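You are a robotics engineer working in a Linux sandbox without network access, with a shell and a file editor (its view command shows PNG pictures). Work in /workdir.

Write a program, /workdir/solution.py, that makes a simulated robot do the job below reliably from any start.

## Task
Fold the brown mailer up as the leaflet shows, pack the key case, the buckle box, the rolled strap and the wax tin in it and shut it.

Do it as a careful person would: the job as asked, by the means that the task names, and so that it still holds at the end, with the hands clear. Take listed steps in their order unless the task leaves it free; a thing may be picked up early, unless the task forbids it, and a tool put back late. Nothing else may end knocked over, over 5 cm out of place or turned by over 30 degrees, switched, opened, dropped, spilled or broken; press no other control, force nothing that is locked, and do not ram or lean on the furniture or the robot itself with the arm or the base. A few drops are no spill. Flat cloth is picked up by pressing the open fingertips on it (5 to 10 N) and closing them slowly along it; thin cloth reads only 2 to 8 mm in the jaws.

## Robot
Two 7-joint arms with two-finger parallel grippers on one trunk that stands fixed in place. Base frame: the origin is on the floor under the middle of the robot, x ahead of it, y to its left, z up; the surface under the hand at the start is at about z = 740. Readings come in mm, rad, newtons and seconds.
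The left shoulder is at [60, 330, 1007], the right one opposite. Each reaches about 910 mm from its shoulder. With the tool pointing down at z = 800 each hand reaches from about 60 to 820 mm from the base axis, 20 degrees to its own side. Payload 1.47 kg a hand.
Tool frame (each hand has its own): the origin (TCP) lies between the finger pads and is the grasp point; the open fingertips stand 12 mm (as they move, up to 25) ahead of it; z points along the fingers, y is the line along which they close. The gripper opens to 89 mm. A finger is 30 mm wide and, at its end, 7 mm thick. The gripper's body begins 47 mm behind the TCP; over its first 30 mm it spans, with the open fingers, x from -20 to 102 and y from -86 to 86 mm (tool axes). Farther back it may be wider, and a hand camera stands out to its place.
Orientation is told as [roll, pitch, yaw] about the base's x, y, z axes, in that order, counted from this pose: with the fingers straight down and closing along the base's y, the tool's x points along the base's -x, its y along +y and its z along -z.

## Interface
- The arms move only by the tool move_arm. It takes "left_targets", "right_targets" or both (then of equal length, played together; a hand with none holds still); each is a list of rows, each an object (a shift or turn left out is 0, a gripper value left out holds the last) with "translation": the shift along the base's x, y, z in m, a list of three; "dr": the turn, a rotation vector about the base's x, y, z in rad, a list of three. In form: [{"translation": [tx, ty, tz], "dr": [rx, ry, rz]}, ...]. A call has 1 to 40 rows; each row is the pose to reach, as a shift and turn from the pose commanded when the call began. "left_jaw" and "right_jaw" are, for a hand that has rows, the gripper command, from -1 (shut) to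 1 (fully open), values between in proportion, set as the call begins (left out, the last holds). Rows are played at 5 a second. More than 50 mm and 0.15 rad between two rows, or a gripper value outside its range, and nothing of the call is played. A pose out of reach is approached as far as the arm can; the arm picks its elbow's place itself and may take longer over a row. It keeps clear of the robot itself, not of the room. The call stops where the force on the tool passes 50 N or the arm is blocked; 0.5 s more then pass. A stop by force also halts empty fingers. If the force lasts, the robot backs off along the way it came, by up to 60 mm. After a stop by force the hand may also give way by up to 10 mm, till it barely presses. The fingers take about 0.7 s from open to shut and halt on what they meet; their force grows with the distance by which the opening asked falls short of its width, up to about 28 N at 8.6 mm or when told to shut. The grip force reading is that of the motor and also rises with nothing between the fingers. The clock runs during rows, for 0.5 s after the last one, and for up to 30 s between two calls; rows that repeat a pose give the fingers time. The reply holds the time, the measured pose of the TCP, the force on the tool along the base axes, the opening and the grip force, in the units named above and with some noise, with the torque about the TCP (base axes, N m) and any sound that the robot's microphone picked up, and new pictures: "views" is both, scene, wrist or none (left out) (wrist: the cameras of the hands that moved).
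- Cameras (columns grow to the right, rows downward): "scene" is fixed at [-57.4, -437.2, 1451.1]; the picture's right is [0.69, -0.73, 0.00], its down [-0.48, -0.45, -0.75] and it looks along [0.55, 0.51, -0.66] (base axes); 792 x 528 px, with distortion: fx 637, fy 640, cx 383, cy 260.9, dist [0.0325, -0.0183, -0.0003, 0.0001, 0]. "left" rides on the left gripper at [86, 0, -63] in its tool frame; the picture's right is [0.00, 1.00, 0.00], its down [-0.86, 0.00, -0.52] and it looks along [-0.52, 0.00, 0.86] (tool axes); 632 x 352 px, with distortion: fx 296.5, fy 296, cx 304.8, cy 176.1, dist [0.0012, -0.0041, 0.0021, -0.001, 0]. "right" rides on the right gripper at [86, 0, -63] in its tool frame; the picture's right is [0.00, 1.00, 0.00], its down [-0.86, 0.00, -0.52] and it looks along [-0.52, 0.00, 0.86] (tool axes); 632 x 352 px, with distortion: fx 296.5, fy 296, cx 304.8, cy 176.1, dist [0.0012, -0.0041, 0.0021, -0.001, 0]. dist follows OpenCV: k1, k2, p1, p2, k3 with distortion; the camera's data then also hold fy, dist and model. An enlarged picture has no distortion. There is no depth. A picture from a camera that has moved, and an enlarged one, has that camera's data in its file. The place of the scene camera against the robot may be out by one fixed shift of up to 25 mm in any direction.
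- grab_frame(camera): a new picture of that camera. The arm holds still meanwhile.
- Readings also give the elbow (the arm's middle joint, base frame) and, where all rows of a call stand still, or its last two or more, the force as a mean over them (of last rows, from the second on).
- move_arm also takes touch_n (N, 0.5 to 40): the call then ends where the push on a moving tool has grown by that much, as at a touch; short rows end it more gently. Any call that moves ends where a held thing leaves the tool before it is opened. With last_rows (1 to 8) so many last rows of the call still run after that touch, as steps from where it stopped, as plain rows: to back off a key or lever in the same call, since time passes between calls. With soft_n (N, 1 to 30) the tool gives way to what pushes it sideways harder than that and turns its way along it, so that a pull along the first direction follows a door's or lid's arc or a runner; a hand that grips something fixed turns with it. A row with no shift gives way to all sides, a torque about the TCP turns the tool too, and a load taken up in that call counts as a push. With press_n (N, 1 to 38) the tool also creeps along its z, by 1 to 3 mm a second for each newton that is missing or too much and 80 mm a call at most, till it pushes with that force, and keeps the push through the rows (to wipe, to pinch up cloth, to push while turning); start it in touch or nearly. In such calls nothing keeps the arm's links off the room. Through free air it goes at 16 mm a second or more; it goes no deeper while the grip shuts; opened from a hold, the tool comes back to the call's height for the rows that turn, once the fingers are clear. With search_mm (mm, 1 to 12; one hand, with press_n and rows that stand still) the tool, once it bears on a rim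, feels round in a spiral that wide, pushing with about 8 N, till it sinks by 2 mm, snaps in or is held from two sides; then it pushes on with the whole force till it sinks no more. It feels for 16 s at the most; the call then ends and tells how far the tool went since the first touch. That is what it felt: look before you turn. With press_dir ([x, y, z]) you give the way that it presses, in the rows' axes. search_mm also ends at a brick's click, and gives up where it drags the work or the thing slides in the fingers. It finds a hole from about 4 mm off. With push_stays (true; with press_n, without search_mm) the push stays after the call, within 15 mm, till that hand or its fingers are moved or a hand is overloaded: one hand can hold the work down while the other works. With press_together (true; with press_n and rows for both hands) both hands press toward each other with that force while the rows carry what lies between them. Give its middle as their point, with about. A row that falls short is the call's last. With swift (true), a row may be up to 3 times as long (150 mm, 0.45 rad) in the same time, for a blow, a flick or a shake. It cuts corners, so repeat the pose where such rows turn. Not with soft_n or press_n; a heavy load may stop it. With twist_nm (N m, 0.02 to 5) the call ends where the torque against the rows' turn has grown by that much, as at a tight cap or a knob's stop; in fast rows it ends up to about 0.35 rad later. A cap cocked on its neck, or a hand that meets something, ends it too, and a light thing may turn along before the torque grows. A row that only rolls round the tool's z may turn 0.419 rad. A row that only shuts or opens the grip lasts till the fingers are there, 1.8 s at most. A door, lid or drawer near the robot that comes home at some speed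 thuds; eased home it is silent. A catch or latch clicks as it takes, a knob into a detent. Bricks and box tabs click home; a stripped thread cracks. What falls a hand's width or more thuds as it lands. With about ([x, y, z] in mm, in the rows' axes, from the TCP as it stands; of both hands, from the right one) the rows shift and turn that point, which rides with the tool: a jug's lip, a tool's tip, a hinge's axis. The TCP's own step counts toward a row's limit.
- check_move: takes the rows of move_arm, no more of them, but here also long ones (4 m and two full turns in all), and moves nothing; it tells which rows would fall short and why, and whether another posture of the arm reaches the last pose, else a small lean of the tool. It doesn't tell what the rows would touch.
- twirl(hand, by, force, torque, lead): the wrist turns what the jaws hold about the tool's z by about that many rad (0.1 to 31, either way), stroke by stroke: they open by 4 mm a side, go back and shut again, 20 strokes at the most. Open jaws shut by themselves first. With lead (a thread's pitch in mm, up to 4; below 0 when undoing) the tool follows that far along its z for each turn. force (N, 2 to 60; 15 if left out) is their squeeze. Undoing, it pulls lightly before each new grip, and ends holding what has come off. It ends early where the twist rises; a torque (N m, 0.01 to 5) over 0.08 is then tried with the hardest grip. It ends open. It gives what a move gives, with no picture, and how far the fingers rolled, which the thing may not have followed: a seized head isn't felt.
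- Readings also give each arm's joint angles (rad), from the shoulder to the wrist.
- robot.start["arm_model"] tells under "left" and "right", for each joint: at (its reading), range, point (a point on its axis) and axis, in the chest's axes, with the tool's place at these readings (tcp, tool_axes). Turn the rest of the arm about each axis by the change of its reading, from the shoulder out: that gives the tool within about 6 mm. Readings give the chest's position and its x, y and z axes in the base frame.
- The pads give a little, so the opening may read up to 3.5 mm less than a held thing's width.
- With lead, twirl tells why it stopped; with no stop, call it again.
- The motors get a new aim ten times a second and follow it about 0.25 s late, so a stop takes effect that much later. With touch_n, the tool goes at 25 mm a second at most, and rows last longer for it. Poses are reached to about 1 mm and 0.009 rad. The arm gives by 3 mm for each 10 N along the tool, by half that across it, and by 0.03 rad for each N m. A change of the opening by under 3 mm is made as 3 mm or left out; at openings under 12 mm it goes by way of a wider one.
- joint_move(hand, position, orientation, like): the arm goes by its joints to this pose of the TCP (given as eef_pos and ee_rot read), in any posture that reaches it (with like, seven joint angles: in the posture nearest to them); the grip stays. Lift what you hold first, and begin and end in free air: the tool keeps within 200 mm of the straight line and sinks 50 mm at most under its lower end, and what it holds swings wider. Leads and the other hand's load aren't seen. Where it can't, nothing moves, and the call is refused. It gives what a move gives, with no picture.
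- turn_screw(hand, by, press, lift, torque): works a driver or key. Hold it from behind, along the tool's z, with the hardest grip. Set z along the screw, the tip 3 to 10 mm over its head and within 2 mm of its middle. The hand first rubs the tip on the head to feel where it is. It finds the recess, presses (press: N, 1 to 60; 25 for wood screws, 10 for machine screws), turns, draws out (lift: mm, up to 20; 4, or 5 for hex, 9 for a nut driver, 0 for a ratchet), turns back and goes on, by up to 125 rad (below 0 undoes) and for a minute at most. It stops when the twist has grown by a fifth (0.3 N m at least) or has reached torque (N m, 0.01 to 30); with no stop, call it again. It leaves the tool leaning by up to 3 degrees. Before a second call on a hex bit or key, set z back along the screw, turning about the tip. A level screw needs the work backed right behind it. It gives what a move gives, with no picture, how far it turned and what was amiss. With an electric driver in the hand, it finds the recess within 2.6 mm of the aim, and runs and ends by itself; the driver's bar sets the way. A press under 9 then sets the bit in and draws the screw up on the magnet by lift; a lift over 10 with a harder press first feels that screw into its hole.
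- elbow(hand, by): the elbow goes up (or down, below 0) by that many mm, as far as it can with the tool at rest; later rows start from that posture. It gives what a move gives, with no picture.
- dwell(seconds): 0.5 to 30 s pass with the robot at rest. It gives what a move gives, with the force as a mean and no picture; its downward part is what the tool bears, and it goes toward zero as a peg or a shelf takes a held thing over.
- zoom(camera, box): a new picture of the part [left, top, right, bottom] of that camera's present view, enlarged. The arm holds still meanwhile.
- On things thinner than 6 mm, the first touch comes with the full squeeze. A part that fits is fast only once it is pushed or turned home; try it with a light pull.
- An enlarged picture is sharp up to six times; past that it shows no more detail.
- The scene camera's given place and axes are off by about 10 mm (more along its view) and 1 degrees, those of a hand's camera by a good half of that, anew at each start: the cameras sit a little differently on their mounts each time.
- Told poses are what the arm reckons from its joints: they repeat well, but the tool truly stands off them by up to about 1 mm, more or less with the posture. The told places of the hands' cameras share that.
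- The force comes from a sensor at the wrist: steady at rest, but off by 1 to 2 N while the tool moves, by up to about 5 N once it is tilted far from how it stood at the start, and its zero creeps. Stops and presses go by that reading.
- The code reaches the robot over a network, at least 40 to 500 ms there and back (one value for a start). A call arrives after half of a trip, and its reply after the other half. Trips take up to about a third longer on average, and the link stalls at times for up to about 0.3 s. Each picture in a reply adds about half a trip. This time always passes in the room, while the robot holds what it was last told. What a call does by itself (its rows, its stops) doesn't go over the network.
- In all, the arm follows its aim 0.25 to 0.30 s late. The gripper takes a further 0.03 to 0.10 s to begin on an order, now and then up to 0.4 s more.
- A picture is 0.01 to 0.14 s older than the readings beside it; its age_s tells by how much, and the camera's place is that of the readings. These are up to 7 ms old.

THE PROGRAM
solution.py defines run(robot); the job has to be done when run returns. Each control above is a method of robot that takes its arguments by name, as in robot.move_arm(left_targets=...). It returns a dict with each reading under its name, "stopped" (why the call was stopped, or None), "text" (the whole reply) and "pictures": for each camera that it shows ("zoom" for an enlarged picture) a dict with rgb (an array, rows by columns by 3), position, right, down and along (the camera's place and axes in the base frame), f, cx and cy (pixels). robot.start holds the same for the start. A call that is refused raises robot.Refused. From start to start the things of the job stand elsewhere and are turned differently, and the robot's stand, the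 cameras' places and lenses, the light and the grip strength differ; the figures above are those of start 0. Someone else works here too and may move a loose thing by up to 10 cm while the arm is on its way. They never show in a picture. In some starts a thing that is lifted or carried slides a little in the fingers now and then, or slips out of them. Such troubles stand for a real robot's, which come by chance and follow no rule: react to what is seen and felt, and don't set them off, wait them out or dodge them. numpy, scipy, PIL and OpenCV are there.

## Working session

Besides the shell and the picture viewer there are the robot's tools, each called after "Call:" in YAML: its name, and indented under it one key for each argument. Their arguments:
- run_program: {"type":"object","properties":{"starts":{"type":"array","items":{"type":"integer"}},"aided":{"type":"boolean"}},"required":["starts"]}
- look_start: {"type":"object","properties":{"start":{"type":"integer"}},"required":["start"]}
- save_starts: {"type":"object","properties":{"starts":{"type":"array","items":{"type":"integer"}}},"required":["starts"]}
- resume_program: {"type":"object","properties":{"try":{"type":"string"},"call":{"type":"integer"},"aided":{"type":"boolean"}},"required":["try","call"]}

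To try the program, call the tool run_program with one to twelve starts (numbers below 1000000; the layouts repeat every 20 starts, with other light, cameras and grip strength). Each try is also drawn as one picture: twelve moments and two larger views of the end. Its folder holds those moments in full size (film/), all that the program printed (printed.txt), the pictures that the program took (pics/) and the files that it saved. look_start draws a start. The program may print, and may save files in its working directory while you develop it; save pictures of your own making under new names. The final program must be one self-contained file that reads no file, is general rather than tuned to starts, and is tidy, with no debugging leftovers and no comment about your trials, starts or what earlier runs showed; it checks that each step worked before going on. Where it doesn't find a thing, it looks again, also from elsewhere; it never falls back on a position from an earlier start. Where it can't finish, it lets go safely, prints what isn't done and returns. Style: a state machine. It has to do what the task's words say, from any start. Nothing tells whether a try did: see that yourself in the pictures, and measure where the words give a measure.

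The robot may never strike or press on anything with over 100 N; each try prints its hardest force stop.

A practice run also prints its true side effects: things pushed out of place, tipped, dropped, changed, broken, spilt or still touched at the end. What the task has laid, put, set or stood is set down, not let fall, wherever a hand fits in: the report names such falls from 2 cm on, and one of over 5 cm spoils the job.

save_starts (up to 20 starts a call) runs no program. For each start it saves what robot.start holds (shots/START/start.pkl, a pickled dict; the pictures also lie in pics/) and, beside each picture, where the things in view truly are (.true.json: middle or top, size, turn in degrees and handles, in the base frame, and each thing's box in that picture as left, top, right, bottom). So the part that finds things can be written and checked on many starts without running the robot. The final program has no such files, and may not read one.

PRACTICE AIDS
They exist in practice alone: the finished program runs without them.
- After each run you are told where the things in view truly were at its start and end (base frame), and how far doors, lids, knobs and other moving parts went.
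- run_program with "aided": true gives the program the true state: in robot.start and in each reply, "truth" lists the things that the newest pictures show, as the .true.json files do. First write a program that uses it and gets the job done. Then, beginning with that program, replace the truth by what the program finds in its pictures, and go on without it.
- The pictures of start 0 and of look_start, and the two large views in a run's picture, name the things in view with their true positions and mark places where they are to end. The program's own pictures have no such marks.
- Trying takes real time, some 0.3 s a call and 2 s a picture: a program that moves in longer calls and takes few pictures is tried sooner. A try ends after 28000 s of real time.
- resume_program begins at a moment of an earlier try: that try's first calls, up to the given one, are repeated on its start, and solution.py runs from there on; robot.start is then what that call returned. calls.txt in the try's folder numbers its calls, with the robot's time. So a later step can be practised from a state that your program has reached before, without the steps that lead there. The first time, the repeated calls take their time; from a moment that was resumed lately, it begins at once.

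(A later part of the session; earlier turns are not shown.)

```bash
cd /workdir; sed -n 1,360p src/e_job.py
```

```text
# ---------------------------------------------------------------- the job


class Job:
    """A state machine: the first state whose aim is not met is the one that runs.

    Each state looks before it touches anything. If the mailer is not as the last state should have left it, or
    something does not feel right, the hands withdraw, the mailer is measured anew and the states take it from there.
    """

    TRIES = 5

    def __init__(self, robot):
        self.robot, self.arms = robot, Arms(robot)
        self.mounts = {name: np.zeros(6) for name in HAND.values()}
        self.mailer = self.room = None
        self.places = {}  # the place chosen for each station
        self.unseen = {}  # the former angle of each crease that was folded since the last look
        self.goods, self.packed, self.held = {}, set(), None
        self.look_at = vec(470, -210)  # where the search for the goods begins
        self.checked = set()

    def states(self):
        """name: (what it does, whether its aim is met)"""
        def over(least, *creases):
            return self.mailer is not None and all(self.mailer.angles[name] > least for name in creases)

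        def at(station):
            place = self.places.get(id(station))
            return place is not None and (abs(self.mailer.place - place) < (25, 25, 5)).all()

        formed, winged = self.arms.clicks >= 4, over(80, "left wing", "right wing") and over(30, "lid")
        states = {
            "survey the table": (self.survey, self.room is not None),
            "place the blank": (self.drag, at(FOR_WALLS) or over(6, "back")),
            "raise the back wall": (self.back_wall, over(60, "back")),
            "raise the front wall": (self.front_wall, over(75, "front")),
            "place it for the sides": (partial(self.shift, FOR_SIDES), at(FOR_SIDES) or formed)}
        for side, name in HAND.items():
            ears = name + " front ear", name + " back ear"
            states[f"fold the {name} ears in"] = partial(self.ears, side), over(60, *ears)
        for side, name in HAND.items():
            states[f"lift the {name} side"] = partial(self.lift_side, side), over(9, name + " outer")
        for (side, name), tabs in zip(HAND.items(), (2, 4)):
            states[f"roll the {name} side in"] = partial(self.roll_side, side), self.arms.clicks >= tabs
            if side == LEFT:
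                states["tip the lid back"] = self.tip_lid, not over(2, "lid") or "goods" in self.checked
        states["place it for packing"] = partial(self.shift, FOR_LID), at(FOR_LID) or winged
        for name in GOODS:
            states[f"pack the {name}"] = partial(self.pack, name), name in self.packed
        states.update({
            "check the goods": (self.check_goods, "goods" in self.checked),
            "fold the wings in": (self.wings, winged),
            "fold the tuck": (self.crease_tuck, over(35, "tuck")),
            "shut the lid": (self.shut, over(85, "lid") and "lid" in self.checked),
            "check the box": (self.check_box, "box" in self.checked)})
        return states

    def undone(self):
        return [name for name, (_, met) in self.states().items() if not met]

    def run(self):
        tries, lost = Counter(), False
        while (undone := self.undone()) and max(tries.values(), default=0) < self.TRIES:
            state = "recover" if lost else undone[0]
            try:
                (self.recover if lost else self.states()[state][0])()
                tries[state] += state in self.undone()
                lost = False
            except (Trouble, self.robot.Refused) as trouble:
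                print(f"{state}: {trouble}")
                tries[state] += 1
                lost = True
        if undone:
            self.withdraw()
            print("Not done: " + ", ".join(undone))

    # ------------------------------------------------------------ looking

    def view(self, name):
        picture = self.robot.grab_frame(camera=name)["pictures"][name]
        view = View(name, picture, self.mounts.get(name, np.zeros(6)))
        for side in (side for side in HAND if HAND[side] == name):
            own = self.arms.base_pose(side)(finger_corners(self.arms.opening(side)))
            view.kind[view.cover(map(view.outline, own)) > 0] = 0  # the fingers mirror the table's green
        if self.room is not None:
            view.kind[(view.kind > 0) & ~self.room.behind(view)] = 0  # other things are brown, too
        if "wax tin" in self.packed:
            tin = self.mailer.frame(rims(GOODS["wax tin"]) * 1.4 + vec(*GOODS["wax tin"].spot[:2], 0))
            view.kind[(view.kind < 0) & (view.cover([view.outline(tin)]) > 0)] = 0  # it is as green as the table
        return view

    def views(self):
        return [self.view(name) for name in self.mounts]

    def adopt(self, mailer):
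        self.mailer = mailer
        self.arms.reframe(mailer.frame)

    def expect(self, angles):
        """Notes how creases should now stand; the next look checks it."""
        self.unseen = {**{name: self.mailer.angles[name] for name in angles}, **self.unseen}
        self.mailer = self.mailer.changed(angles)

    def look(self, views):
        """Measures the mailer, and checks that it has the place and shape expected."""
        mailer, unsure = fit(self.mailer, views)
        if unsure > 2 or mailer.misfit(views) > 0.04 or np.linalg.norm(mailer.frame.p - self.mailer.frame.p) > 20:
            raise Trouble("the mailer is not as expected")
        for name, former in self.unseen.items():
            if mailer.changed({name: former}).overlap(views) > mailer.overlap(views) + 300:
                raise Trouble(f"the {name} crease did not fold")
        self.unseen = {}
        self.adopt(mailer)

    def look_from(self, side, pose):
        self.arms.swing_to(side, pose, pose)
        self.arms.dwell(0.5)
        return self.view(HAND[side])

    def step_aside(self):
        """Takes the hands up and out to their sides, unless they are high up there already."""
        aims = {side: aim for side, aim in self.arms.aim.items() if aim.p[2] < 260 or side * aim.p[1] < 130}
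        if aims:
            self.arms.move({side: [above(aim), aside(side, aim)] for side, aim in aims.items()})

    def overview(self):
        """What the hands see from their posts."""
        self.step_aside()
        return [self.look_from(side, post(side)) for side in HAND]

    def survey(self):
        """Finds the blank, sets the hands' cameras true on its outline and maps the free table."""
        scene = [self.view("scene")]
        middle = find_blank(scene + self.views()).frame(vec(60, 0, 0))
        self.arms.reframe(level_pose(np.clip(middle[0], 440, 520), np.clip(middle[1], 150, 240), TABLE, 15))
        views = [self.look_from(side, post(side)) for side in HAND]
        for side in HAND:
            views.append(self.look_from(side, viewing(np.zeros(3), lean(side * Y, 12), X, 400)))
            views.append(self.look_from(side, viewing(np.zeros(3), lean(side * Y, 8), -side * Y, 440)))
            self.arms.swing_to(side, post(side), post(side))
        mounts = dict(self.mounts)
        mailer, unsure = fit(find_blank(views[:2]), views, mounts, (14, 12, 5, 2))
        if unsure > 2 or mailer.misfit(views) > 0.04:
            raise Trouble("the blank was not found")
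        self.mounts, self.room = mounts, Room(views, mailer)
        self.adopt(mailer)

    def measure(self):
        """Measures the mailer's place and shape anew, from both posts."""
        views = self.overview()
        mailer = max((search(self.mailer.moved(self.mailer.place + (x, y, 0)), views, 16)
                      for x, y in ((0, 0), (70, 0), (-70, 0), (0, 70), (0, -70))), key=lambda m: m.overlap(views))
        for _ in range(2):
            for name in PANELS:
                if name in self.unseen:
                    now = mailer.angles[name]
                    mailer = max((mailer.changed({name: angle}) for angle in (now, *np.arange(-20, 96, 4))),
                                 key=lambda m: m.overlap(views) + 60 * (m.angles[name] == now))
            mailer = search(mailer, views, 4)
        mailer, unsure = fit(mailer, views)
        if unsure > 2 or mailer.misfit(views) > 0.08:
            raise Trouble("the mailer was not found")
        self.unseen = {}
        self.adopt(mailer)

    def withdraw(self):
        """Lets go and draws both hands back and up."""
        arms = self.arms
        arms.move({side: arms.pose(side) for side in HAND}, step=5, hold=1)
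        if self.held:
            self.set_down(arms.aim[RIGHT].p[2] - 20)
        for side in HAND:
            if 1.5 < arms.opening(side) < 25:
                arms.open(side, arms.opening(side) + 12)
        back = {side: aim - aim.R[:, 2] * 45 for side, aim in arms.aim.items() if aim.p[2] < 260}
        if back:
            arms.move(back, step=15)
            arms.move({side: above(pose, 180) for side, pose in back.items()})

    def recover(self):
        if self.mailer is not None:
            self.withdraw()
            self.measure()

    def approach(self, goals, jaws):
        """Looks from afar, takes the hands round the outside to above their goals, looks again and lowers them."""
        arms, views = self.arms, self.overview()
        self.look(views)
        for side, goal in goals.items():
            arms.swing_to(side, aside(side, goal), goal)
        arms.move({side: above(goal) for side, goal in goals.items()}, jaws, hold=1)
        self.look(views + self.views())
        arms.move(goals)

    # ------------------------------------------------------------ moving the mailer

    def goal_frame(self, station):
        """Chooses the mailer's place at a station, and gives the way there in its present frame."""
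        place = self.places[id(station)] = self.room.choose(self.mailer.place, station)
        goal = self.mailer.frame.inverse() @ self.mailer.moved(place).frame
        return place, [Pose().towards(goal, part) for part in sweep(0, 1, 0.1)]

    def drag(self):
        """Slides the flat blank along with a fingertip in each of two opposite notches."""
        arms = self.arms
        self.approach({side: in_notch(side, 8, 15) for side in HAND}, {LEFT: 0, RIGHT: 0})
        place, way = self.goal_frame(FOR_WALLS)
        arms.move({side: in_notch(side, 8, 5) for side in HAND}, hold=2)
        for side in HAND:
            arms.gauge(side, in_notch(side, 8, 0))
        pushing = {side: in_notch(side, 0.5, -0.8) for side in HAND}  # brushing the table, so as not to ride up
        arms.move(pushing, step=4, hold=1)
        arms.move({side: [frame @ pose for frame in way] for side, pose in pushing.items()}, step=15, hold=1)
        self.adopt(self.mailer.moved(place))
        arms.move({side: [in_notch(side, 6, 2), in_notch(side, 6, 60)] for side in HAND}, step=20)

    def shift(self, station):
        """Slides the mailer along by its front wall."""
        arms, grip = self.arms, fingers(vec(-64.5, 30, 30), lean(-X, 1), -Y)
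        self.approach({RIGHT: grip + Z * 55}, {RIGHT: 34})
        place, way = self.goal_frame(station)
        arms.move({RIGHT: grip}, step=15, hold=1)
        arms.grip([RIGHT], 1.5, 5)
        arms.move({RIGHT: [frame @ grip for frame in way]}, step=10, hold=1)
        self.adopt(self.mailer.moved(place))
        arms.open(RIGHT, 24)
        arms.move({RIGHT: grip + Z * 70})

    # ------------------------------------------------------------ folding

    def pry(self, side, pose, inward, along, squeeze, resistance, last, ease):
        """Lifts a flat panel by the friction of a finger that is pressed against its edge.

        `pose`, `inward` and `along` give, for each angle, the finger's pose, the way it presses and the way it goes.
        """
        arms, off, extra, done = self.arms, pose(0) - inward(0) * 8, 0, 0

        def wanted(angle):
            return squeeze * np.interp(angle, [18, 40], [1, ease])

        def pushing(angle, down=0):
            force = (wanted(angle) + extra) * inward(angle) + resistance * min(angle / 15, 1) * along(angle)
            return arms.bearing(side, pose(angle) + sunk, force - Z * down)

        def felt(angle):
            return (free - arms.force(side)) @ inward(angle)

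        arms.move({side: [off + Z * 10, off + Z * 2]}, step=8, hold=3)
        free = arms.force(side)
        arms.move({side: off - Z * 2}, step=1, hold=3)
        sunk = Z * (arms.pose(side).p[2] - off.p[2])  # where the table really is
        arms.move({side: [off.towards(pose(0), 0.3) + sunk - Z, pushing(0, 2.5), pushing(0, 1)]}, step=4, hold=3)
        for _ in range(4):
            if abs(squeeze - felt(0)) < 0.1 * squeeze:
                break
            extra += np.clip(1.3 * (squeeze - felt(0)), -4, 5)
            arms.move({side: pushing(0, 1)}, step=4, hold=3)
        for stop in sorted({3, 7, 13, 22, 33, last}):
            arms.move({side: [pushing(angle) for angle in sweep(done, stop, 1 if stop < 10 else 2)]}, hold=3)
            if felt(stop) < 1.2:
                raise Trouble("the finger slipped off the edge")
            extra, done = extra + np.clip(wanted(stop) - felt(stop), -2, 3), stop
        arms.dwell(3)

    def back_wall(self):
        """Pries the lid and the back wall up, then bends the wall past upright so that it stays."""
        arms, edge = self.arms, folded("lid", self.mailer.angles)(vec(235, 0, 0))
        angle = np.degrees(np.arctan2(edge[2], edge[0] - 64))
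        floor, flap = standing(-35, 0, vec(-1, -0.3, 0), 25, vec(0.3, 1, 0)), standing(-15, -198, -Y, 15, X)
        start = at_wing_edge(0, 180) + Z * 10 if angle < 3 else behind_lid(angle, 190)
        self.approach({LEFT: start, RIGHT: floor + Z * 14}, {LEFT: PRY_OPENING, RIGHT: 0})
        arms.press(RIGHT, floor, vec(2, 0, -28))
        self.expect({"back": 74, "lid": 6})
        if angle < 3:
            self.pry(LEFT, at_wing_edge, lambda a: -vec(cos(a), 0.3, sin(a)), lambda a: vec(-sin(a), 0, cos(a)),
                     8, 1.5, 33, 0.8)
            angle = 8
            arms.move({LEFT: [at_wing_edge(a, np.interp(a, [8, 16, 30], [182, 172, 170])) for a in sweep(33, angle, 3)]
                       + [behind_lid(angle, 190)]}, hold=1)
        arms.move({LEFT: behind_lid(angle, 172)}, step=6, hold=1)
        arms.move({LEFT: [behind_lid(a) for a in sweep(angle, 106, 3)]}, hold=10)
        arms.move({LEFT: [behind_lid(a) for a in sweep(106, 38, 6)]})
        arms.move({RIGHT: [floor, floor + Z * 20, floor + vec(-20, -198, 20), flap + Z * 20]}, step=30)
        arms.press(RIGHT, flap, -Z * 28)
        arms.move({LEFT: [behind_lid(a) for a in sweep(38, 138, 3.2)]}, hold=1)
        arms.dwell(5)
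        arms.move({LEFT: [behind_lid(a) for a in sweep(138, 60, 6)]}, hold=1)
        arms.move({LEFT: [behind_lid(60), behind_lid(60) + vec(0, 130, 30)], RIGHT: [flap, flap + Z * 60]})

    def front_wall(self):
        """Pries the front wall up, pushes it upright and then presses it far over so that it stays."""
        arms, angle = self.arms, self.mailer.angles["front"]
        floor, flap = standing(8, 84, Y, 33, Y), standing(24, 150, Y, 25, Y)
        first = max(angle - 8, 16)

        def pushing(a, share=1):
            force = vec(np.interp(a, [0, 90, 125], [0, 4, 2]), 0, np.interp(a, [0, 90, 125], [4.5, 0, -4]))
            return arms.bearing(RIGHT, at_front_edge(a, 62, np.interp(a, [20, 100], [13, 10]), 20), share * force)

        def pressing(a, share=1):
            way = unit(vec(sin(a), 0, cos(a) - np.interp(a, [90, 140], [0, 0.6])))
            return arms.bearing(RIGHT, on_front_wall(a), share * np.interp(a, [45, 90, 135, 152], [0, 4, 7, 14]) * way)

        start = at_front_edge(0, 70) + Z * 10 if angle < 16 else at_front_edge(first, 72, 0, 20)
        self.approach({LEFT: floor + Z * 14, RIGHT: start}, {LEFT: 0, RIGHT: PRY_OPENING})
        self.expect({"front": 89})
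        if angle < 16:
            arms.press(LEFT, floor, vec(-6, 0, -30))
            self.pry(RIGHT, at_front_edge, lambda a: vec(cos(a), 0, -sin(a)), lambda a: vec(sin(a), 0, cos(a)),
                     13, 4, 48, 0.85)
            arms.move({RIGHT: [at_front_edge(a, np.interp(a, [20, 34, 48], [70, 61, 59])) for a in sweep(48, 20, 4)]})
        arms.move({RIGHT: at_front_edge(first, 68, 13, 20)}, hold=2)
        arms.move({LEFT: [floor, floor + Z * 14, flap + Z * 14]}, step=25)
        arms.press(LEFT, flap, vec(-2, 0, -30))
        arms.move({RIGHT: [pushing(a) for a in sweep(first, 105, 3)]}, hold=5)
        arms.move({RIGHT: [pushing(a, 0.3) for a in sweep(105, 50, 8)] + [pushing(50, 0) + vec(-25, 0, 45)]})
        arms.move({RIGHT: [pressing(38) + Z * 50, pressing(38) + Z * 45, pressing(38)]}, {RIGHT: 0}, step=15)
        arms.move({RIGHT: [pressing(a) for a in (*sweep(38, 128, 4), *sweep(128, 151, 1.5))]}, hold=1)
        arms.dwell(8)
        arms.move({RIGHT: [pressing(a, 0.3) for a in sweep(151, 70, 5)]}, hold=1)
        arms.move({RIGHT: [on_front_wall(70), on_front_wall(70) + Z * 70],
                   LEFT: [flap, flap + Z * 15, flap + vec(-20, 90, 60)]})
        self.mailer = self.mailer.changed({"left front ear": -19, "right front ear": -19})

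    def ears(self, side):
        """Bends each ear of one side far in, so that it springs back to about square."""
        arms, floor = self.arms, on_floor(-side)
        self.approach({side: on_ear(side, "front", 87, -38, 47, 4) + side * Y * 60, -side: floor + Z * 14},
                      {LEFT: 0, RIGHT: 0})
        arms.press(-side, floor, -Z * 25)
        for wall, wall_angle, start in (("front", 87, (-38, 47, 4)), ("back", 74, (-15, 52, 14))):
            tip = partial(on_ear, side, wall, wall_angle)
            self.expect({f"{HAND[side]} {wall} ear": 80})
            if wall == "back":
                arms.move({side: tip(*start) + side * Y * 75 + Z * 10}, hold=1)
            arms.move({side: tip(*start)}, step=20)
            way = [tip(a, np.interp(a, [0, 40], [47, 42])) for a in sweep(start[0], 143, 5)]
            arms.move({side: way}, step=9, hold=2)
            arms.dwell(4)
            arms.move({side: [tip(a) for a in sweep(143, 55, 10)] + [tip(55) + side * Y * 85]}, hold=1)
        arms.move({-side: [floor, floor + Z * 15]})

    def lift_side(self, side):
        """Pries a side flap up until it keeps enough of a slope for a finger to get under it."""
        arms, edge, wall = self.arms, partial(at_side_edge, side), astride_front(side)
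        over = wall + vec(-6, 0, 80)
        self.approach({side: edge(0) + vec(-8, 0, 12), -side: over}, {side: 0, -side: 34})
        arms.move({-side: [wall.towards(over, 0.25), wall + Z * 1.5]}, step=15, hold=1)
        arms.grip([-side], 1.5, 5)
        twisted = Pose(wall.p, turn(Z, 0.6 * side) @ wall.R)  # against the turn that the prying gives the mailer
        arms.move({-side: arms.bearing(-side, twisted, vec(-3, 0, -21))}, step=5, hold=1)
        self.expect({HAND[side] + " outer": 17})
        self.pry(side, edge, lambda a: X, lambda a: vec(0, -side * sin(a), cos(a)), 8.7, 1.7, 42, 0.9)
        arms.move({side: [arms.bearing(side, edge(a), X * np.interp(a, [18, 30], [0, 5])) for a in sweep(42, 18, 4)]
                   + [edge(18) - X * 10]})
        arms.move({side: edge(18) + vec(-10, side * 60, 0), -side: wall + Z}, step=25, hold=1)
        arms.open(-side, 24)
        arms.move({-side: over})
```

```bash
cd /workdir; sed -n 360,702p src/e_job.py; cat src/f_main.py; cat dev/mk.sh
```

```text
        arms.move({-side: over})

    def roll_side(self, side):
        """Raises a side wall, rolls its inner wall over the ears and presses its two tabs into the floor."""
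        arms, name, floor = self.arms, HAND[side], on_floor(-side)
        half_rolled, astride = self.mailer.angles[name + " outer"] > 35, rolling(side, 85, 60, 40)
        start, opening = (astride + side * Y * 110, 60) if half_rolled else (under_side(side, 10, 150), 0)
        self.approach({side: start, -side: floor + Z * 14}, {side: opening, -side: 0})
        arms.press(-side, floor, -Z * 25)
        self.expect({name + " outer": 90, name + " top": 88, name + " inner": 92})
        if half_rolled:
            arms.move({side: [astride, rolling(side, 85, 60, 30)]}, step=6, hold=2)
        else:
            arms.move({side: [under_side(side, a, np.interp(a, [40, 75], [113, 118])) for a in (10, *sweep(10, 78, 4))]
                       + [rolling(side, 0, 0, 35)]}, step=15, hold=1)
            arms.move({side: rolling(side, 0, 60, 35)}, {side: 60}, hold=1)
            arms.move({side: [rolling(side, a, 60, np.interp(a, [0, 85], [35, 30])) for a in sweep(0, 85, 5)]}, hold=2)
        if side == LEFT:
            self.square_walls(RIGHT)
        for angle, opening, tilt in ((108, 53, 20), (125, 46, 12), (140, 40, 6), (150, 34, 0)):
            arms.move({side: rolling(side, angle, opening, tilt, 85)}, {side: opening}, step=4, hold=3)
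        arms.move({side: across_side(side, 93, 25)}, {side: 26}, step=2, hold=3)
        if side == LEFT:
            arms.move({RIGHT: [arms.pose(RIGHT) + Z * 30, floor + Z * 80, floor + Z * 14]}, step=15)
            arms.press(RIGHT, floor, -Z * 25)
        self.lock_side(side)
        arms.move({-side: [floor + Z * height for height in (0, 8, 90)]}, step=20)
        squared = {"front": 88.5, "back": 88.5, name + " front ear": 90, name + " back ear": 90}
        self.mailer = self.mailer.changed(squared)

    def lock_side(self, side):
        """Pinches a rolled side flat, stroking it to help the inner wall along, and presses it down."""
        arms, top = self.arms, across_side(side, 98, 72.5)
        for out, height in ((96, 26), (98, 29), *((99.5, 33), (99.5, 22)) * 4):
            arms.move({side: across_side(side, out, height)}, {side: 0}, step=1, hold=6)
            if arms.opening(side) < 11:
                break
        arms.move({side: across_side(side, 99.5, 23)}, step=2, hold=8)
        if not 7 < arms.opening(side) < 11:
            raise Trouble(f"the {HAND[side]} wall is {arms.opening(side):.1f} mm thick")
        arms.move({side: across_side(side, 99.5, 26)}, {side: 30}, hold=2)
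        arms.move({side: top + Z * 16}, step=15, hold=1)
        arms.move({side: top + Z * 14}, {side: 0}, hold=1)
        arms.press(side, top, -Z * 22)
        arms.dwell(2)
        arms.move({side: [top, top + Z * 5, top + Z * 60]}, step=20)

    def square_walls(self, side):
        """Draws the front and back walls upright by the ears of one side, so that the other side can roll over."""
        arms = self.arms
        arms.move({side: [on_floor(side) + Z * height for height in (0, 5, 85)]}, step=25)
        for wall, first, force in (("front", 84, 3), ("back", 70, 6)):
            tip = partial(over_ear, side, wall)
            arms.move({side: [tip(first, 25), tip(first, 3)]}, step=25, hold=1)
            arms.move({side: [arms.bearing(side, tip(a), -Z * np.interp(a - first, [0, 4], [0, force]))
                              for a in sweep(first, 87.5, 1.5)]}, hold=3)
            if wall == "front":
                arms.move({side: [tip(88, 3), tip(88, 30)]}, step=15)

    def tip_lid(self):
        """Bends the lid backwards until it rests clear of the box's opening."""
        arms, wall, angle = self.arms, on_side_wall(LEFT), self.mailer.angles["lid"] + 10
        self.approach({LEFT: wall + Z * 14, RIGHT: before_lid(angle)}, {LEFT: 0, RIGHT: 0})
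        arms.press(LEFT, wall, -Z * 20)
        self.expect({"lid": -6})
        arms.move({RIGHT: [before_lid(a) for a in sweep(angle, -27, 2.5)]}, hold=10)
        arms.move({RIGHT: [before_lid(a) for a in sweep(-27, 12, 4)]})
        arms.move({LEFT: [wall, wall + Z * 10, wall + Z * 60]}, step=20)

    # ------------------------------------------------------------ packing

    def find_goods(self, name):
        """Looks down on the board, and on its surroundings if need be, until this thing is found."""
        near = self.goods.pop(name).p[:2] if name in self.goods else self.look_at
        self.arms.open(RIGHT, 89)
        for shift in ((0, 0), (110, 0), (-110, 0), (0, 170), (0, -120)):
            spot = np.clip(near + shift, (310, -350), (640, 120))
            slant = np.interp(np.linalg.norm(spot - SHOULDER), [430, 730], [8, 34])  # keeps far spots within reach
            pose = viewing(vec(*spot, TABLE) + X * 30, lean(-X, slant), -X, 380)
            view = self.look_from(RIGHT, self.arms.frame.inverse() @ pose)
            found = {other: find_good(GOODS[other], view, spot) for other in GOODS if other not in self.packed}
            self.goods.update({other: pose for other, pose in found.items() if pose})
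            if found[name]:
                return
        raise Trouble(f"the {name} is not to be seen")

    def leeway(self, name, pose):
        """The room to grip a thing: from its sides to the other goods, and from the hand's bulk to the mailer."""
        gaps = []
        for other in self.goods.keys() - self.packed - {name}:
            x, y, _ = abs((pose.inverse() @ self.goods[other])(footprint(GOODS[other]))).T
            gaps += list(y[x < 19] - GOODS[name].width / 2)
        bulk = (self.mailer.frame.inverse() @ pose)([(-100, 0, 0), (-50, 0, 0), (0, 40, 0), (0, -40, 0)])[:, :2]
        for middle, half in (((0, 0), (66, 104)), ((75, 0), (35, 165))):  # round the box, and round its lid
            gaps += list(np.linalg.norm(np.maximum(abs(bulk - middle) - half, 0), axis=1) - 14)
        return min(gaps)

    def facing(self, name, pose):
        """Of the poses that a thing looks the same in, the one that leaves the hand most room and suits the wrist."""
        easy, circular = easy_yaw(pose.p), GOODS[name].length == GOODS[name].width
        yaws = pose.yaw + np.arange(-360, 361, 15 if circular else 180)

        def merit(yaw):
            to_turn = abs(easy + (135 if circular else 60) - yaw)  # roughly, on the way into the box
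            return min(23, self.leeway(name, level_pose(*pose.p, yaw))) - to_turn / 100

        return level_pose(*pose.p, max(yaws[abs(yaws - easy) < 155], key=merit))

    def make_room(self, name, pose):
        """Draws a thing, with the fingertips on its top, to the nearest spot where the hand has room to grip it."""
        arms, on_table = self.arms, pose.p[2] < BOARD - 1

        def merit(shift):
            free = self.room.around(pose.p + shift) - 25 if on_table else 23
            return min(23, free, self.leeway(name, self.facing(name, pose + shift))) - np.linalg.norm(shift) / 15

        shift = max((far * vec(cos(a), sin(a), 0) for far in range(10, 170 if on_table else 50, 10)
                     for a in range(0, 360, 30)), key=merit) @ arms.frame.R
        x, y, z = arms.frame.inverse()(pose.p + Z * GOODS[name].rims[-1][0])
        top = standing(x + 6, y, -X, 20, Y) + Z * (z - CARD)
        arms.swing_to(RIGHT, top + Z * 110, top)
        arms.move({RIGHT: top + Z * 45}, {RIGHT: 0}, hold=1)
        arms.move({RIGHT: top - Z * 4}, step=2, touch_n=4)
        pressed = arms.aim[RIGHT] - Z * 3
        arms.move({RIGHT: [pressed, pressed + shift]}, step=5, hold=2)
        arms.move({RIGHT: [pressed + shift + Z * height for height in (6, 110)]}, step=20)

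    def take(self, name, pose):
        """Looks closely at a thing and grips it. Returns its pose, or None if it is not there or is hemmed in."""
        arms, good, views = self.arms, GOODS[name], []

        def hand(height):
            return arms.frame.inverse() @ pose @ on_good(good) + Z * height

        arms.swing_to(RIGHT, hand(130), hand(0))
        for height in (90, 32):
            arms.move({RIGHT: hand(height)}, {RIGHT: good.width + 20}, hold=2)
            views.append(self.view("right"))
            pose, share = place_good(good, views, pose)
            if share < 0.7 or (gap := self.leeway(name, pose)) < 16:
                return None
        arms.move({RIGHT: hand(28)}, {RIGHT: good.width + 2 * np.clip(gap - 15, 3.5, 10)}, hold=1)
        arms.move({RIGHT: hand(0)}, step=5, hold=1, touch_n=6)
        if arms.pose(RIGHT).p[2] > hand(6.5).p[2]:
            del self.goods[name]
            raise Trouble(f"the fingers found no room round the {name}")
        arms.grip([RIGHT], good.width - 4, good.width + 3)
        self.held = name
        return pose

    def pick(self, name):
        """Grips a thing across its width, once the hand has room for that. Returns where it lay."""
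        for attempt in range(5):
            if attempt:
                self.find_goods(name)
            pose = self.facing(name, self.goods[name])
            if self.leeway(name, pose) < 18:
                self.make_room(name, pose)
            elif pose := self.take(name, pose):
                return pose
        raise Trouble(f"the {name} could not be gripped")

    def carry(self, way, step):
        self.arms.move({RIGHT: way}, step=step, hold=2, carrying=True)
        name = self.held
        if self.arms.opening(RIGHT) < GOODS[name].width - 4 or "held thing left" in (self.arms.last["stopped"] or ""):
            self.held = None
            del self.goods[name]
            self.look_at = self.arms.base_pose(RIGHT).p[:2]
            raise Trouble(f"the {name} slipped out")

    def set_down(self, depth, shove=0):
        """Lowers what is held until it touches, by `depth` at the most, slides it along X and lets go of it."""
        arms = self.arms
        arms.move({RIGHT: arms.aim[RIGHT] - Z * depth}, step=max(1.5, depth / 30), touch_n=3, carrying=True)
        rest = arms.pose(RIGHT) + vec(shove, 0, 0.5)
        if shove:
            arms.move({RIGHT: [rest - X * shove, rest]}, step=2, hold=1)
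        arms.move({RIGHT: rest}, {RIGHT: max(arms.opening(RIGHT), GOODS[self.held].width) + 5}, hold=3)
        self.held = None
        arms.move({RIGHT: [rest + Z * 25, rest + Z * 90]}, step=15)

    def bring(self, name):
        """Takes a thing into the box, allowing for how far it has slid in the fingers."""
        arms, good, grip = self.arms, GOODS[name], on_good(GOODS[name])
        lay, (x, y, yaw) = arms.frame.inverse() @ self.pick(name), good.spot
        self.carry([level_pose(*lay.p[:2], 40, lay.yaw) @ grip], 10)
        easy = easy_yaw(arms.frame(lay.p)) - arms.frame.yaw
        start = vec(min(lay.p[0], -90), lay.p[1], 70, easy + (lay.yaw - easy + 180) % 360 - 180)  # clear of the lid
        self.carry([level_pose(*place) @ grip for place in np.linspace(start, (-90, -200, 80, yaw), 5)], 25)
        self.look(self.views())
        self.carry([level_pose(x, y, 84, yaw) @ grip], 25)
        held, share = fit_good(good, [self.view("right")], arms.base_pose(RIGHT) @ grip.inverse(), (4, 0, 4, 0))
        slide = (arms.frame.inverse()(held.p) - vec(x, y, 84)) * (share > 0.5)
        self.carry([level_pose(*(vec(x, y, height) - slide), yaw) @ grip for height in (84, CARD + 10)], 25)
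        self.set_down(16, good.end[0] - x)
        self.goods[name] = arms.frame @ level_pose(good.end[0], y, CARD, yaw)

    def pack(self, name):
        arms, good = self.arms, GOODS[name]
        self.step_aside()
        arms.swing_to(LEFT, post(LEFT), post(LEFT))
        if name not in self.goods:
            self.find_goods(name)
        if (abs(arms.frame.inverse()(self.goods[name].p)[:2]) > (64, 100)).any():  # unless it has fallen in
            self.bring(name)
        self.packed.add(name)
        if good.end[1] != good.spot[1]:
            self.push(name)

    def push(self, name):
        """Pushes a thing towards its side of the box."""
        arms, good, high = self.arms, GOODS[name], vec(-30, 0, 130)
        end, way = good.end[1], np.sign(good.end[1])
        start = partial(beside_good, good, arms.frame.inverse()(self.goods[name].p)[1] - way * 6)
        arms.move({RIGHT: [Pose(high, arms.aim[RIGHT].R), Pose(high, start(0).R), start(32)]}, {RIGHT: 16}, hold=1)
        arms.move({RIGHT: start(6)}, step=4, touch_n=5)
        if arms.pose(RIGHT).p[2] > start(12).p[2]:
            raise Trouble(f"the fingers found no room beside the {name}")
        arms.move({RIGHT: beside_good(good, end, 6)}, step=4, hold=2)
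        arms.move({RIGHT: [beside_good(good, end - way * 5, height) for height in (6, 100)]}, step=25)
        self.goods[name] = arms.frame @ level_pose(*good.end, CARD, 0)

    def check_goods(self):
        """Looks into the box: each thing must be seen on its floor."""
        arms = self.arms
        high, over = vec(-30, 0, 135), fingers(vec(-12, 12, 125), Z, Y)
        arms.move({RIGHT: [Pose(high, arms.aim[RIGHT].R), Pose(high, over.R), over]}, {RIGHT: 0}, hold=2)
        view = self.view("right")
        for name, good in GOODS.items():
            if fit_good(good, [view], self.goods[name], (8, 8, 0, 4))[1] < 0.3:
                self.packed.remove(name)
                del self.goods[name]
        if len(self.packed) == len(GOODS):
            self.checked.add("goods")

    # ------------------------------------------------------------ shutting

    def wings(self):
        """Folds both wings, steers them into the box and presses the lid down far enough to keep them there."""
        arms, off = self.arms, -100 * sin(self.mailer.angles["lid"]) * X
        self.approach({side: on_wing(side, 0, 0, 15, 50) + off for side in HAND}, {LEFT: 40, RIGHT: 40})
        arms.move({side: on_wing(side, 0, 0, 15) + off for side in HAND}, step=20, hold=1)
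        arms.move({side: on_wing(side, 0, 0, 15) for side in HAND}, step=5, hold=1)
        arms.grip(HAND, 1.5, 5)
        self.expect({"lid": 51, "left wing": 88, "right wing": 88})
        down = 3 * Z  # keeps the box on the table, or the goods would creep forwards
        arms.move({side: [on_wing(side, a, 0, 15) - down * min(1, a / 10) for a in sweep(0, 100, 5)]
                   for side in HAND}, hold=2)
        for side in HAND:
            arms.open(side, 12)
            arms.move({side: on_wing(side, 100)}, hold=1)
            arms.grip([side], 1.5, 5)
        arms.move({side: [on_wing(side, 100, a) - down * min(1.3, a / 6) for a in sweep(0, 45, 3)]
                   for side in HAND}, hold=2)
        arms.move({side: [on_wing(side, a, 45) - Z for a in sweep(100, 91, 3)] for side in HAND}, hold=1)
        for side in HAND:
            clear = on_wing(side, 90, 45, 2, 28)
            arms.move({side: on_wing(side, 91, 45)}, {side: 14}, hold=3)
            arms.move({side: [clear, clear + side * Y * 70, fingers(vec(-10, side * 190, 170), Z, X)]}, step=15, hold=1)
            if side == LEFT:
                over = on_lid(42, 95, 30, 35)
                arms.move({LEFT: [over + vec(0, 130, 20), over, on_lid(42, 95, 30, 5)]}, {LEFT: 0}, step=20)
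                arms.move({LEFT: [on_lid(a, 95, 30) for a in (43, 45)]}, step=3, hold=2)
        arms.move({LEFT: [on_lid(a, 67 / sin(a), 30) for a in sweep(45, 72, 1.5)]}, hold=5)
        arms.move({LEFT: [on_lid(a, 67 / sin(a), 30) for a in sweep(72, 42, 3)] + [on_lid(42, 100, 30, 35)]}, hold=2)

    def brace(self, right):
        """Sets the left hand against the back of the box, while the right one goes to a pose beside it."""
        arms = self.arms
        if np.linalg.norm(arms.aim[LEFT].p - behind_box().p) > 10:
            arms.move({LEFT: Pose(behind_box(30).p + Z * 120, arms.aim[LEFT].R)}, {LEFT: 56})
            arms.swing_to(LEFT, behind_box(25) + Z * 110, behind_box())
            arms.swing_to(RIGHT, *right)
            self.look(self.views())
            arms.move({LEFT: [behind_box(12) + Z * 60, behind_box(12)]}, step=20, hold=1)
            arms.move({LEFT: behind_box(-3)}, step=3, hold=2)
            self.adopt(self.mailer.moved((*self.mailer.frame(-3 * X)[:2], self.mailer.place[2])))
        else:
            arms.swing_to(RIGHT, *right)
            self.look(self.views())

    def braced(self, force):
        return self.arms.bearing(LEFT, behind_box(), -X * force)

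    def crease_tuck(self):
        """Pinches the tuck and twists it over, pushing it towards the lid so that the lid stays where it is."""
        arms, lid = self.arms, 46

        def pinch(angle, force):
            return arms.bearing(RIGHT, on_tuck(lid, angle), force * vec(sin(lid), 0, -cos(lid)))

        self.brace((on_tuck(lid, 0, 130), on_tuck(lid, 45)))
        arms.move({RIGHT: [on_tuck(lid, 0, 45), on_tuck(lid, 0)]}, {RIGHT: 50}, step=15, hold=1)
        arms.grip([RIGHT], 1.5, 5)
        self.expect({"tuck": 52})
        arms.move({RIGHT: pinch(0, 6), LEFT: self.braced(6 * sin(lid))}, step=2, hold=3)
        arms.move({RIGHT: [pinch(a, 6) for a in sweep(0, 96, 3)]}, hold=3)
        arms.dwell(3)
        back = [(a, np.interp(a, [52, 75], [0, 6])) for a in sweep(96, 52, 4)]
        arms.move({RIGHT: [pinch(a, force) for a, force in back],
                   LEFT: [self.braced(force * sin(lid)) for _, force in back]}, hold=2)
        arms.move({RIGHT: on_tuck(lid, 52)}, {RIGHT: 24}, hold=4)
        arms.move({RIGHT: [on_tuck(lid, 52, 45), on_tuck(lid, 52, 130)]}, step=20)
        self.mailer = self.mailer.changed({"lid": lid})

    def shut(self):
        """Bends the tuck under, steers it in behind the front wall and presses the lid home."""
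        arms = self.arms
        keys = np.array([(44, 50, 44, 0), (52, 66, 43, 1), (55, 85, 41, 3), (56, 112, 38, 4.5), (63, 112, 36, 4.5),
                         (71, 104, 33, 4), (75, 101, 29, 4)])  # lid, tuck, radius of the fingertip on the tuck, force
        first = astride_tuck(*keys[0, :3])
        self.brace((first + vec(0, -150, 60), astride_tuck(58, 90, 40)))
        arms.move({RIGHT: [first + Z * 40, first + Z * 5]}, {RIGHT: 54}, step=25)
        self.expect({"lid": 90, "tuck": 89})
        for start, end in zip(keys, keys[1:]):
            way = [start + (end - start) * part for part in sweep(0, 1, 3 / (abs(end - start) @ (2, 1, 0, 0)))]
            arms.move({RIGHT: [arms.bearing(RIGHT, astride_tuck(lid, tuck, radius),
                                            force * lid_panel("tuck", lid, tuck).R[:, 2])
                               for lid, tuck, radius, force in way],
                       LEFT: [self.braced(max(0, -force * cos(lid + tuck) - 2)) for lid, tuck, _, force in way]},
                      hold=2)
        last = lid_panel("lid", keys[-1, 0]).inverse() @ astride_tuck(*keys[-1, :3])
        rear = last(vec(0, -27 * np.sign(last.R[0, 1]), tip_reach(54)))
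        way = [fingers(lid_panel("lid", lid)(rear), lean(X, tilt), -Y, 54, X)
               for lid, tilt in ((75, 0), (76, 10), (83, 8))]
        arms.move({LEFT: [behind_box(10), behind_box(10) + Z * 90, behind_box(10) + vec(-60, 240, 120)]}, step=25)
        arms.move({RIGHT: way}, step=3, hold=2)
        arms.move({RIGHT: way[-1] + Z * 60}, step=8)
        arms.move({RIGHT: [on_lid(68, 108, -20, 25), on_lid(68, 108, -20, 3)]}, {RIGHT: 0}, step=20)
        arms.move({RIGHT: [on_lid(a, 108, -20) for a in (*sweep(68, 86, 2), *sweep(86, 93, 0.5))]}, hold=4)
        if (gap := arms.pose(RIGHT).p[2] - on_lid(90, 108, -20).p[2]) > 2:
            raise Trouble(f"the lid stays {gap:.0f} mm open")
        arms.move({RIGHT: [on_lid(90, 108, -20, gap) for gap in (10, 80)]}, step=15)
        self.checked.add("lid")

    def check_box(self):
        """Stands back, gives the lid time to spring open if it will, and measures it."""
        self.withdraw()
        self.arms.dwell(5)
        self.measure()
        if self.mailer.angles["lid"] > 85:
            self.checked.add("box")


def run(robot):
    Job(robot).run()
#!/bin/bash
# mk.sh final | mk.sh [VAR=value ...]
cd /workdir; S="src/a_geom.py src/b_arms.py src/c_vision.py src/d_poses.py src/e_job.py"
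if [ "$1" = final ]; then cat $S src/f_main.py > solution.py; else cat $S dev/dbg.py dev/main.py > solution.py; for a in "$@"; do echo "$a" >> solution.py; done; fi
```

```bash
cd /workdir; cat dev/ed.py; cat src/a_geom.py | sed -n 1,198p
```

```text
def sub(f,a,b,n=1):
    s=open(f).read(); assert s.count(a)>=1,(f,a); assert n==0 or s.count(a)==n,(a,s.count(a)); open(f,'w').write(s.replace(a,b))
A='/workdir/src/b_arms.py'; G='/workdir/src/a_geom.py'; P='/workdir/src/d_poses.py'; J='/workdir/src/e_job.py'; V='/workdir/src/c_vision.py'
"""Folds the brown mailer, packs the four goods in it and shuts it.

A model of the mailer's panels is fitted to the outlines that the hands' cameras see, and all moves are laid out in
its frame. Creases are bent past their final angle, as the card springs back. `Job` holds the state machine.
"""
import re
from collections import Counter, namedtuple
from functools import cached_property, lru_cache, partial

import cv2
import numpy as np
from scipy.spatial.transform import Rotation

# ---------------------------------------------------------------- geometry
# Lengths are in mm and angles in degrees unless a name says otherwise.

X, Y, Z = np.eye(3)
LEFT, RIGHT = 1, -1
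HAND = {LEFT: "left", RIGHT: "right"}
TOOL_DOWN = np.diag([-1.0, 1.0, -1.0])
TABLE = 740.0
SHOULDER = np.array([60.0, -330.0])  # the right one, from above


def vec(*values):
    return np.array(values, float)


def unit(v):
    return np.asarray(v, float) / np.linalg.norm(v)


def cos(degrees):
    return np.cos(np.radians(degrees))


def sin(degrees):
    return np.sin(np.radians(degrees))


def turn(axis, degrees):
    return cv2.Rodrigues(unit(axis) * np.radians(degrees))[0]


def lean(towards, degrees):
    """The vertical, leaned over towards a level direction."""
    return Z * cos(degrees) + unit(towards) * sin(degrees)


def sweep(first, last, step):
    """Evenly spaced values after `first`, up to and including `last`."""
    return np.linspace(first, last, max(1, int(np.ceil(abs(last - first) / step))) + 1)[1:]


class Pose:
    """A rigid transform."""

    def __init__(self, p=(0, 0, 0), R=np.eye(3)):
        self.p, self.R = np.array(p, float), R

    def __matmul__(self, other):
        return Pose(self.p + self.R @ other.p, self.R @ other.R)

    def __call__(self, points):
        return np.asarray(points, float) @ self.R.T + self.p

    def __add__(self, shift):
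        return Pose(self.p + shift, self.R)

    def __sub__(self, shift):
        return Pose(self.p - shift, self.R)

    def inverse(self):
        return Pose(-self.R.T @ self.p, self.R.T)

    def towards(self, other, part):
        R = Rotation.from_rotvec(part * Rotation.from_matrix(other.R @ self.R.T).as_rotvec()).as_matrix()
        return Pose(self.p + part * (other.p - self.p), R @ self.R)

    @property
    def yaw(self):
        return np.degrees(np.arctan2(self.R[1, 0], self.R[0, 0]))


def level_pose(x, y, z, yaw):
    return Pose((x, y, z), turn(Z, yaw))


def tip_reach(opening):
    """How far the fingertips stand ahead of the TCP."""
    return np.interp(opening, [0, 20, 30, 45, 60, 70, 80, 89], [24.6, 25.4, 25.1, 23.7, 21.2, 18.9, 15.8, 12.2])


def finger_corners(opening):
    """The corners of either finger, in the tool's frame."""
    return [[(x, way * (opening / 2 + y), z) for x in (-17, 17) for y in (-1, 14) for z in (tip_reach(opening), -30)]
            for way in (1, -1)]


def fingers(point, back, camera, opening=0, finger=None):
    """The tool pose with the fingertips at `point`, the wrist towards `back` and the camera towards `camera`.

    `point` is midway between the tips or, where `finger` gives a direction, the inner edge of the tip on that side.
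    """
    z = -unit(back)
    x = unit(camera - (camera @ z) * z)
    y = np.cross(z, x)
    across = 0 if finger is None else np.sign(finger @ y) * opening / 2
    return Pose(point - y * across - z * tip_reach(opening), np.column_stack([x, y, z]))


def viewing(target, back, camera, distance):
    """The tool pose whose camera looks at `target` from `distance` towards `back`, on the hand's side `camera`."""
    eye = fingers(target, back, camera).R
    R = eye @ turn(Y, 31.2)
    return Pose(target - eye[:, 2] * distance - R @ vec(86, 0, -63), R)


# ---------------------------------------------------------------- the mailer
# Its frame lies on the table under the middle of its floor, X towards the lid and Y to the left.

CARD = 3.0


def both_sides(half):
    return half + [(x, -y) for x, y in reversed(half)]


def blank_panels():
    """name: (parent, outward direction, distance of the crease from the middle, outline in the flat blank)"""
    panels = {
        "floor": (None, None, 0, both_sides([(-64, 103), (64, 103)])),
        "front": ("floor", -X, 64, both_sides([(-64, 99.7), (-126.3, 99.7), (-126.3, 11), (-119, 7.8), (-115.5, 1)])),
        "back": ("floor", X, 64, both_sides([(64, 99.7), (127, 99.7)])),
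        "lid": ("back", X, 127, both_sides([(127, 92), (252, 92)])),
        "tuck": ("lid", X, 252, both_sides([(252, 87), (286, 87), (294.5, 85.3), (301.5, 80.5), (306.3, 73.5),
                                            (308, 65)])),
    }
    ear = [(66.5, 100), (66.5, 156), (70, 159.5), (108.7, 159.4), (122.4, 134.2), (124.5, 100)]
    wing = [(128.5, 92), (131, 100), (135.3, 109.2), (142.6, 118.4), (152.7, 127.4), (165.6, 136.2), (182, 145.5),
            (225.4, 145.5), (244.5, 92)]
    inner = [(61, 173), (58, 233.5), (46, 233.5), (44.5, 236), (22.5, 236), (21, 233.5)]
    for side, name in HAND.items():
        def flap(parent, crease, outline, way=1):
            return parent, side * Y, crease, [(x * way, y * side) for x, y in outline]
        panels[name + " front ear"] = flap("front", 100, ear, -1)
        panels[name + " back ear"] = flap("back", 100, ear)
        panels[name + " wing"] = flap("lid", 92, wing)
        panels[name + " outer"] = flap("floor", 103, [(-65, 103), (-65, 166), (65, 166), (65, 103)])
        panels[name + " top"] = flap(name + " outer", 166, [(-61, 166), (-61, 173), (61, 173), (61, 166)])
        panels[name + " inner"] = flap(name + " top", 173, inner + [(-x, y) for x, y in reversed(inner)])
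    return panels


PANELS = blank_panels()


def folded(name, angles):
    """Where a panel's points go, from their place in the flat blank, with the creases at these angles."""
    parent, outward, crease, _ = PANELS[name]
    if parent is None:
        return Pose()
    R = turn(vec(outward[1], -outward[0], 0), angles.get(name, 0.0))
    pivot = outward * crease + Z * CARD / 2
    return folded(parent, angles) @ Pose(pivot - R @ pivot, R)


# ---------------------------------------------------------------- the goods
# radius: of the corners; rims: (height, inset) of the rims of the coloured part; spot: where it is lowered into the box
# (x, y, yaw); end: where it is then slid to, clear of the tuck and where the open hand would not fit (x, y);
# grip: the fingertips' height.

BOARD = TABLE + 9
Good = namedtuple("Good", "length width radius rims spot end grip colour")
GOODS = {
    "key case": Good(75, 50, 8, ((3, 1.5), (12, 0), (19, 4)), (15, -26, 0), (15, -58), 4,
                     lambda v: ((v.red > 16) | (v.warmth > 60)) & (v.red < 34) & (v.yellow > 3) & (v.yellow < 20)),
    "buckle box": Good(60, 40, 2, ((4, 0), (20, 0)), (-15, 30, 0), (-15, 63), 4,
                       lambda v: (abs(v.red) < 3) & (abs(v.yellow - 1.5) < 4) & (v.light > 0.8)),
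    "rolled strap": Good(52, 52, 26, ((1, 0), (20, 0)), (28, 14, -20), (28, 14), 4,
                         lambda v: (v.red > 25) & (v.yellow < 2)),
    "wax tin": Good(44, 44, 22, ((11, 1), (18, 1)), (-24, 5, 0), (-15, 5), 8,
                    lambda v: (v.yellow > 2) & ((v.yellow - v.red > 23) & (v.red < -12) | (v.red * v.light < -16)
                                                | (v.red < -4) & (v.light > 1.65))),
}


def rims(good):
    """Points round the coloured part of a thing, in its own frame."""
    ring = np.array([(cos(a), sin(a), 0) for a in np.arange(7.5, 360, 15)])
    centres = np.sign(ring) * (vec(good.length, good.width, 0) / 2 - good.radius)
    return np.vstack([centres + ring * (good.radius - inset) + Z * height for height, inset in good.rims])


def footprint(good):
    """Closely spaced points round a thing's foot."""
    ring = rims(good._replace(rims=((0, 0),)))
    return np.vstack(np.linspace(ring, np.roll(ring, 1, axis=0), 8))
```

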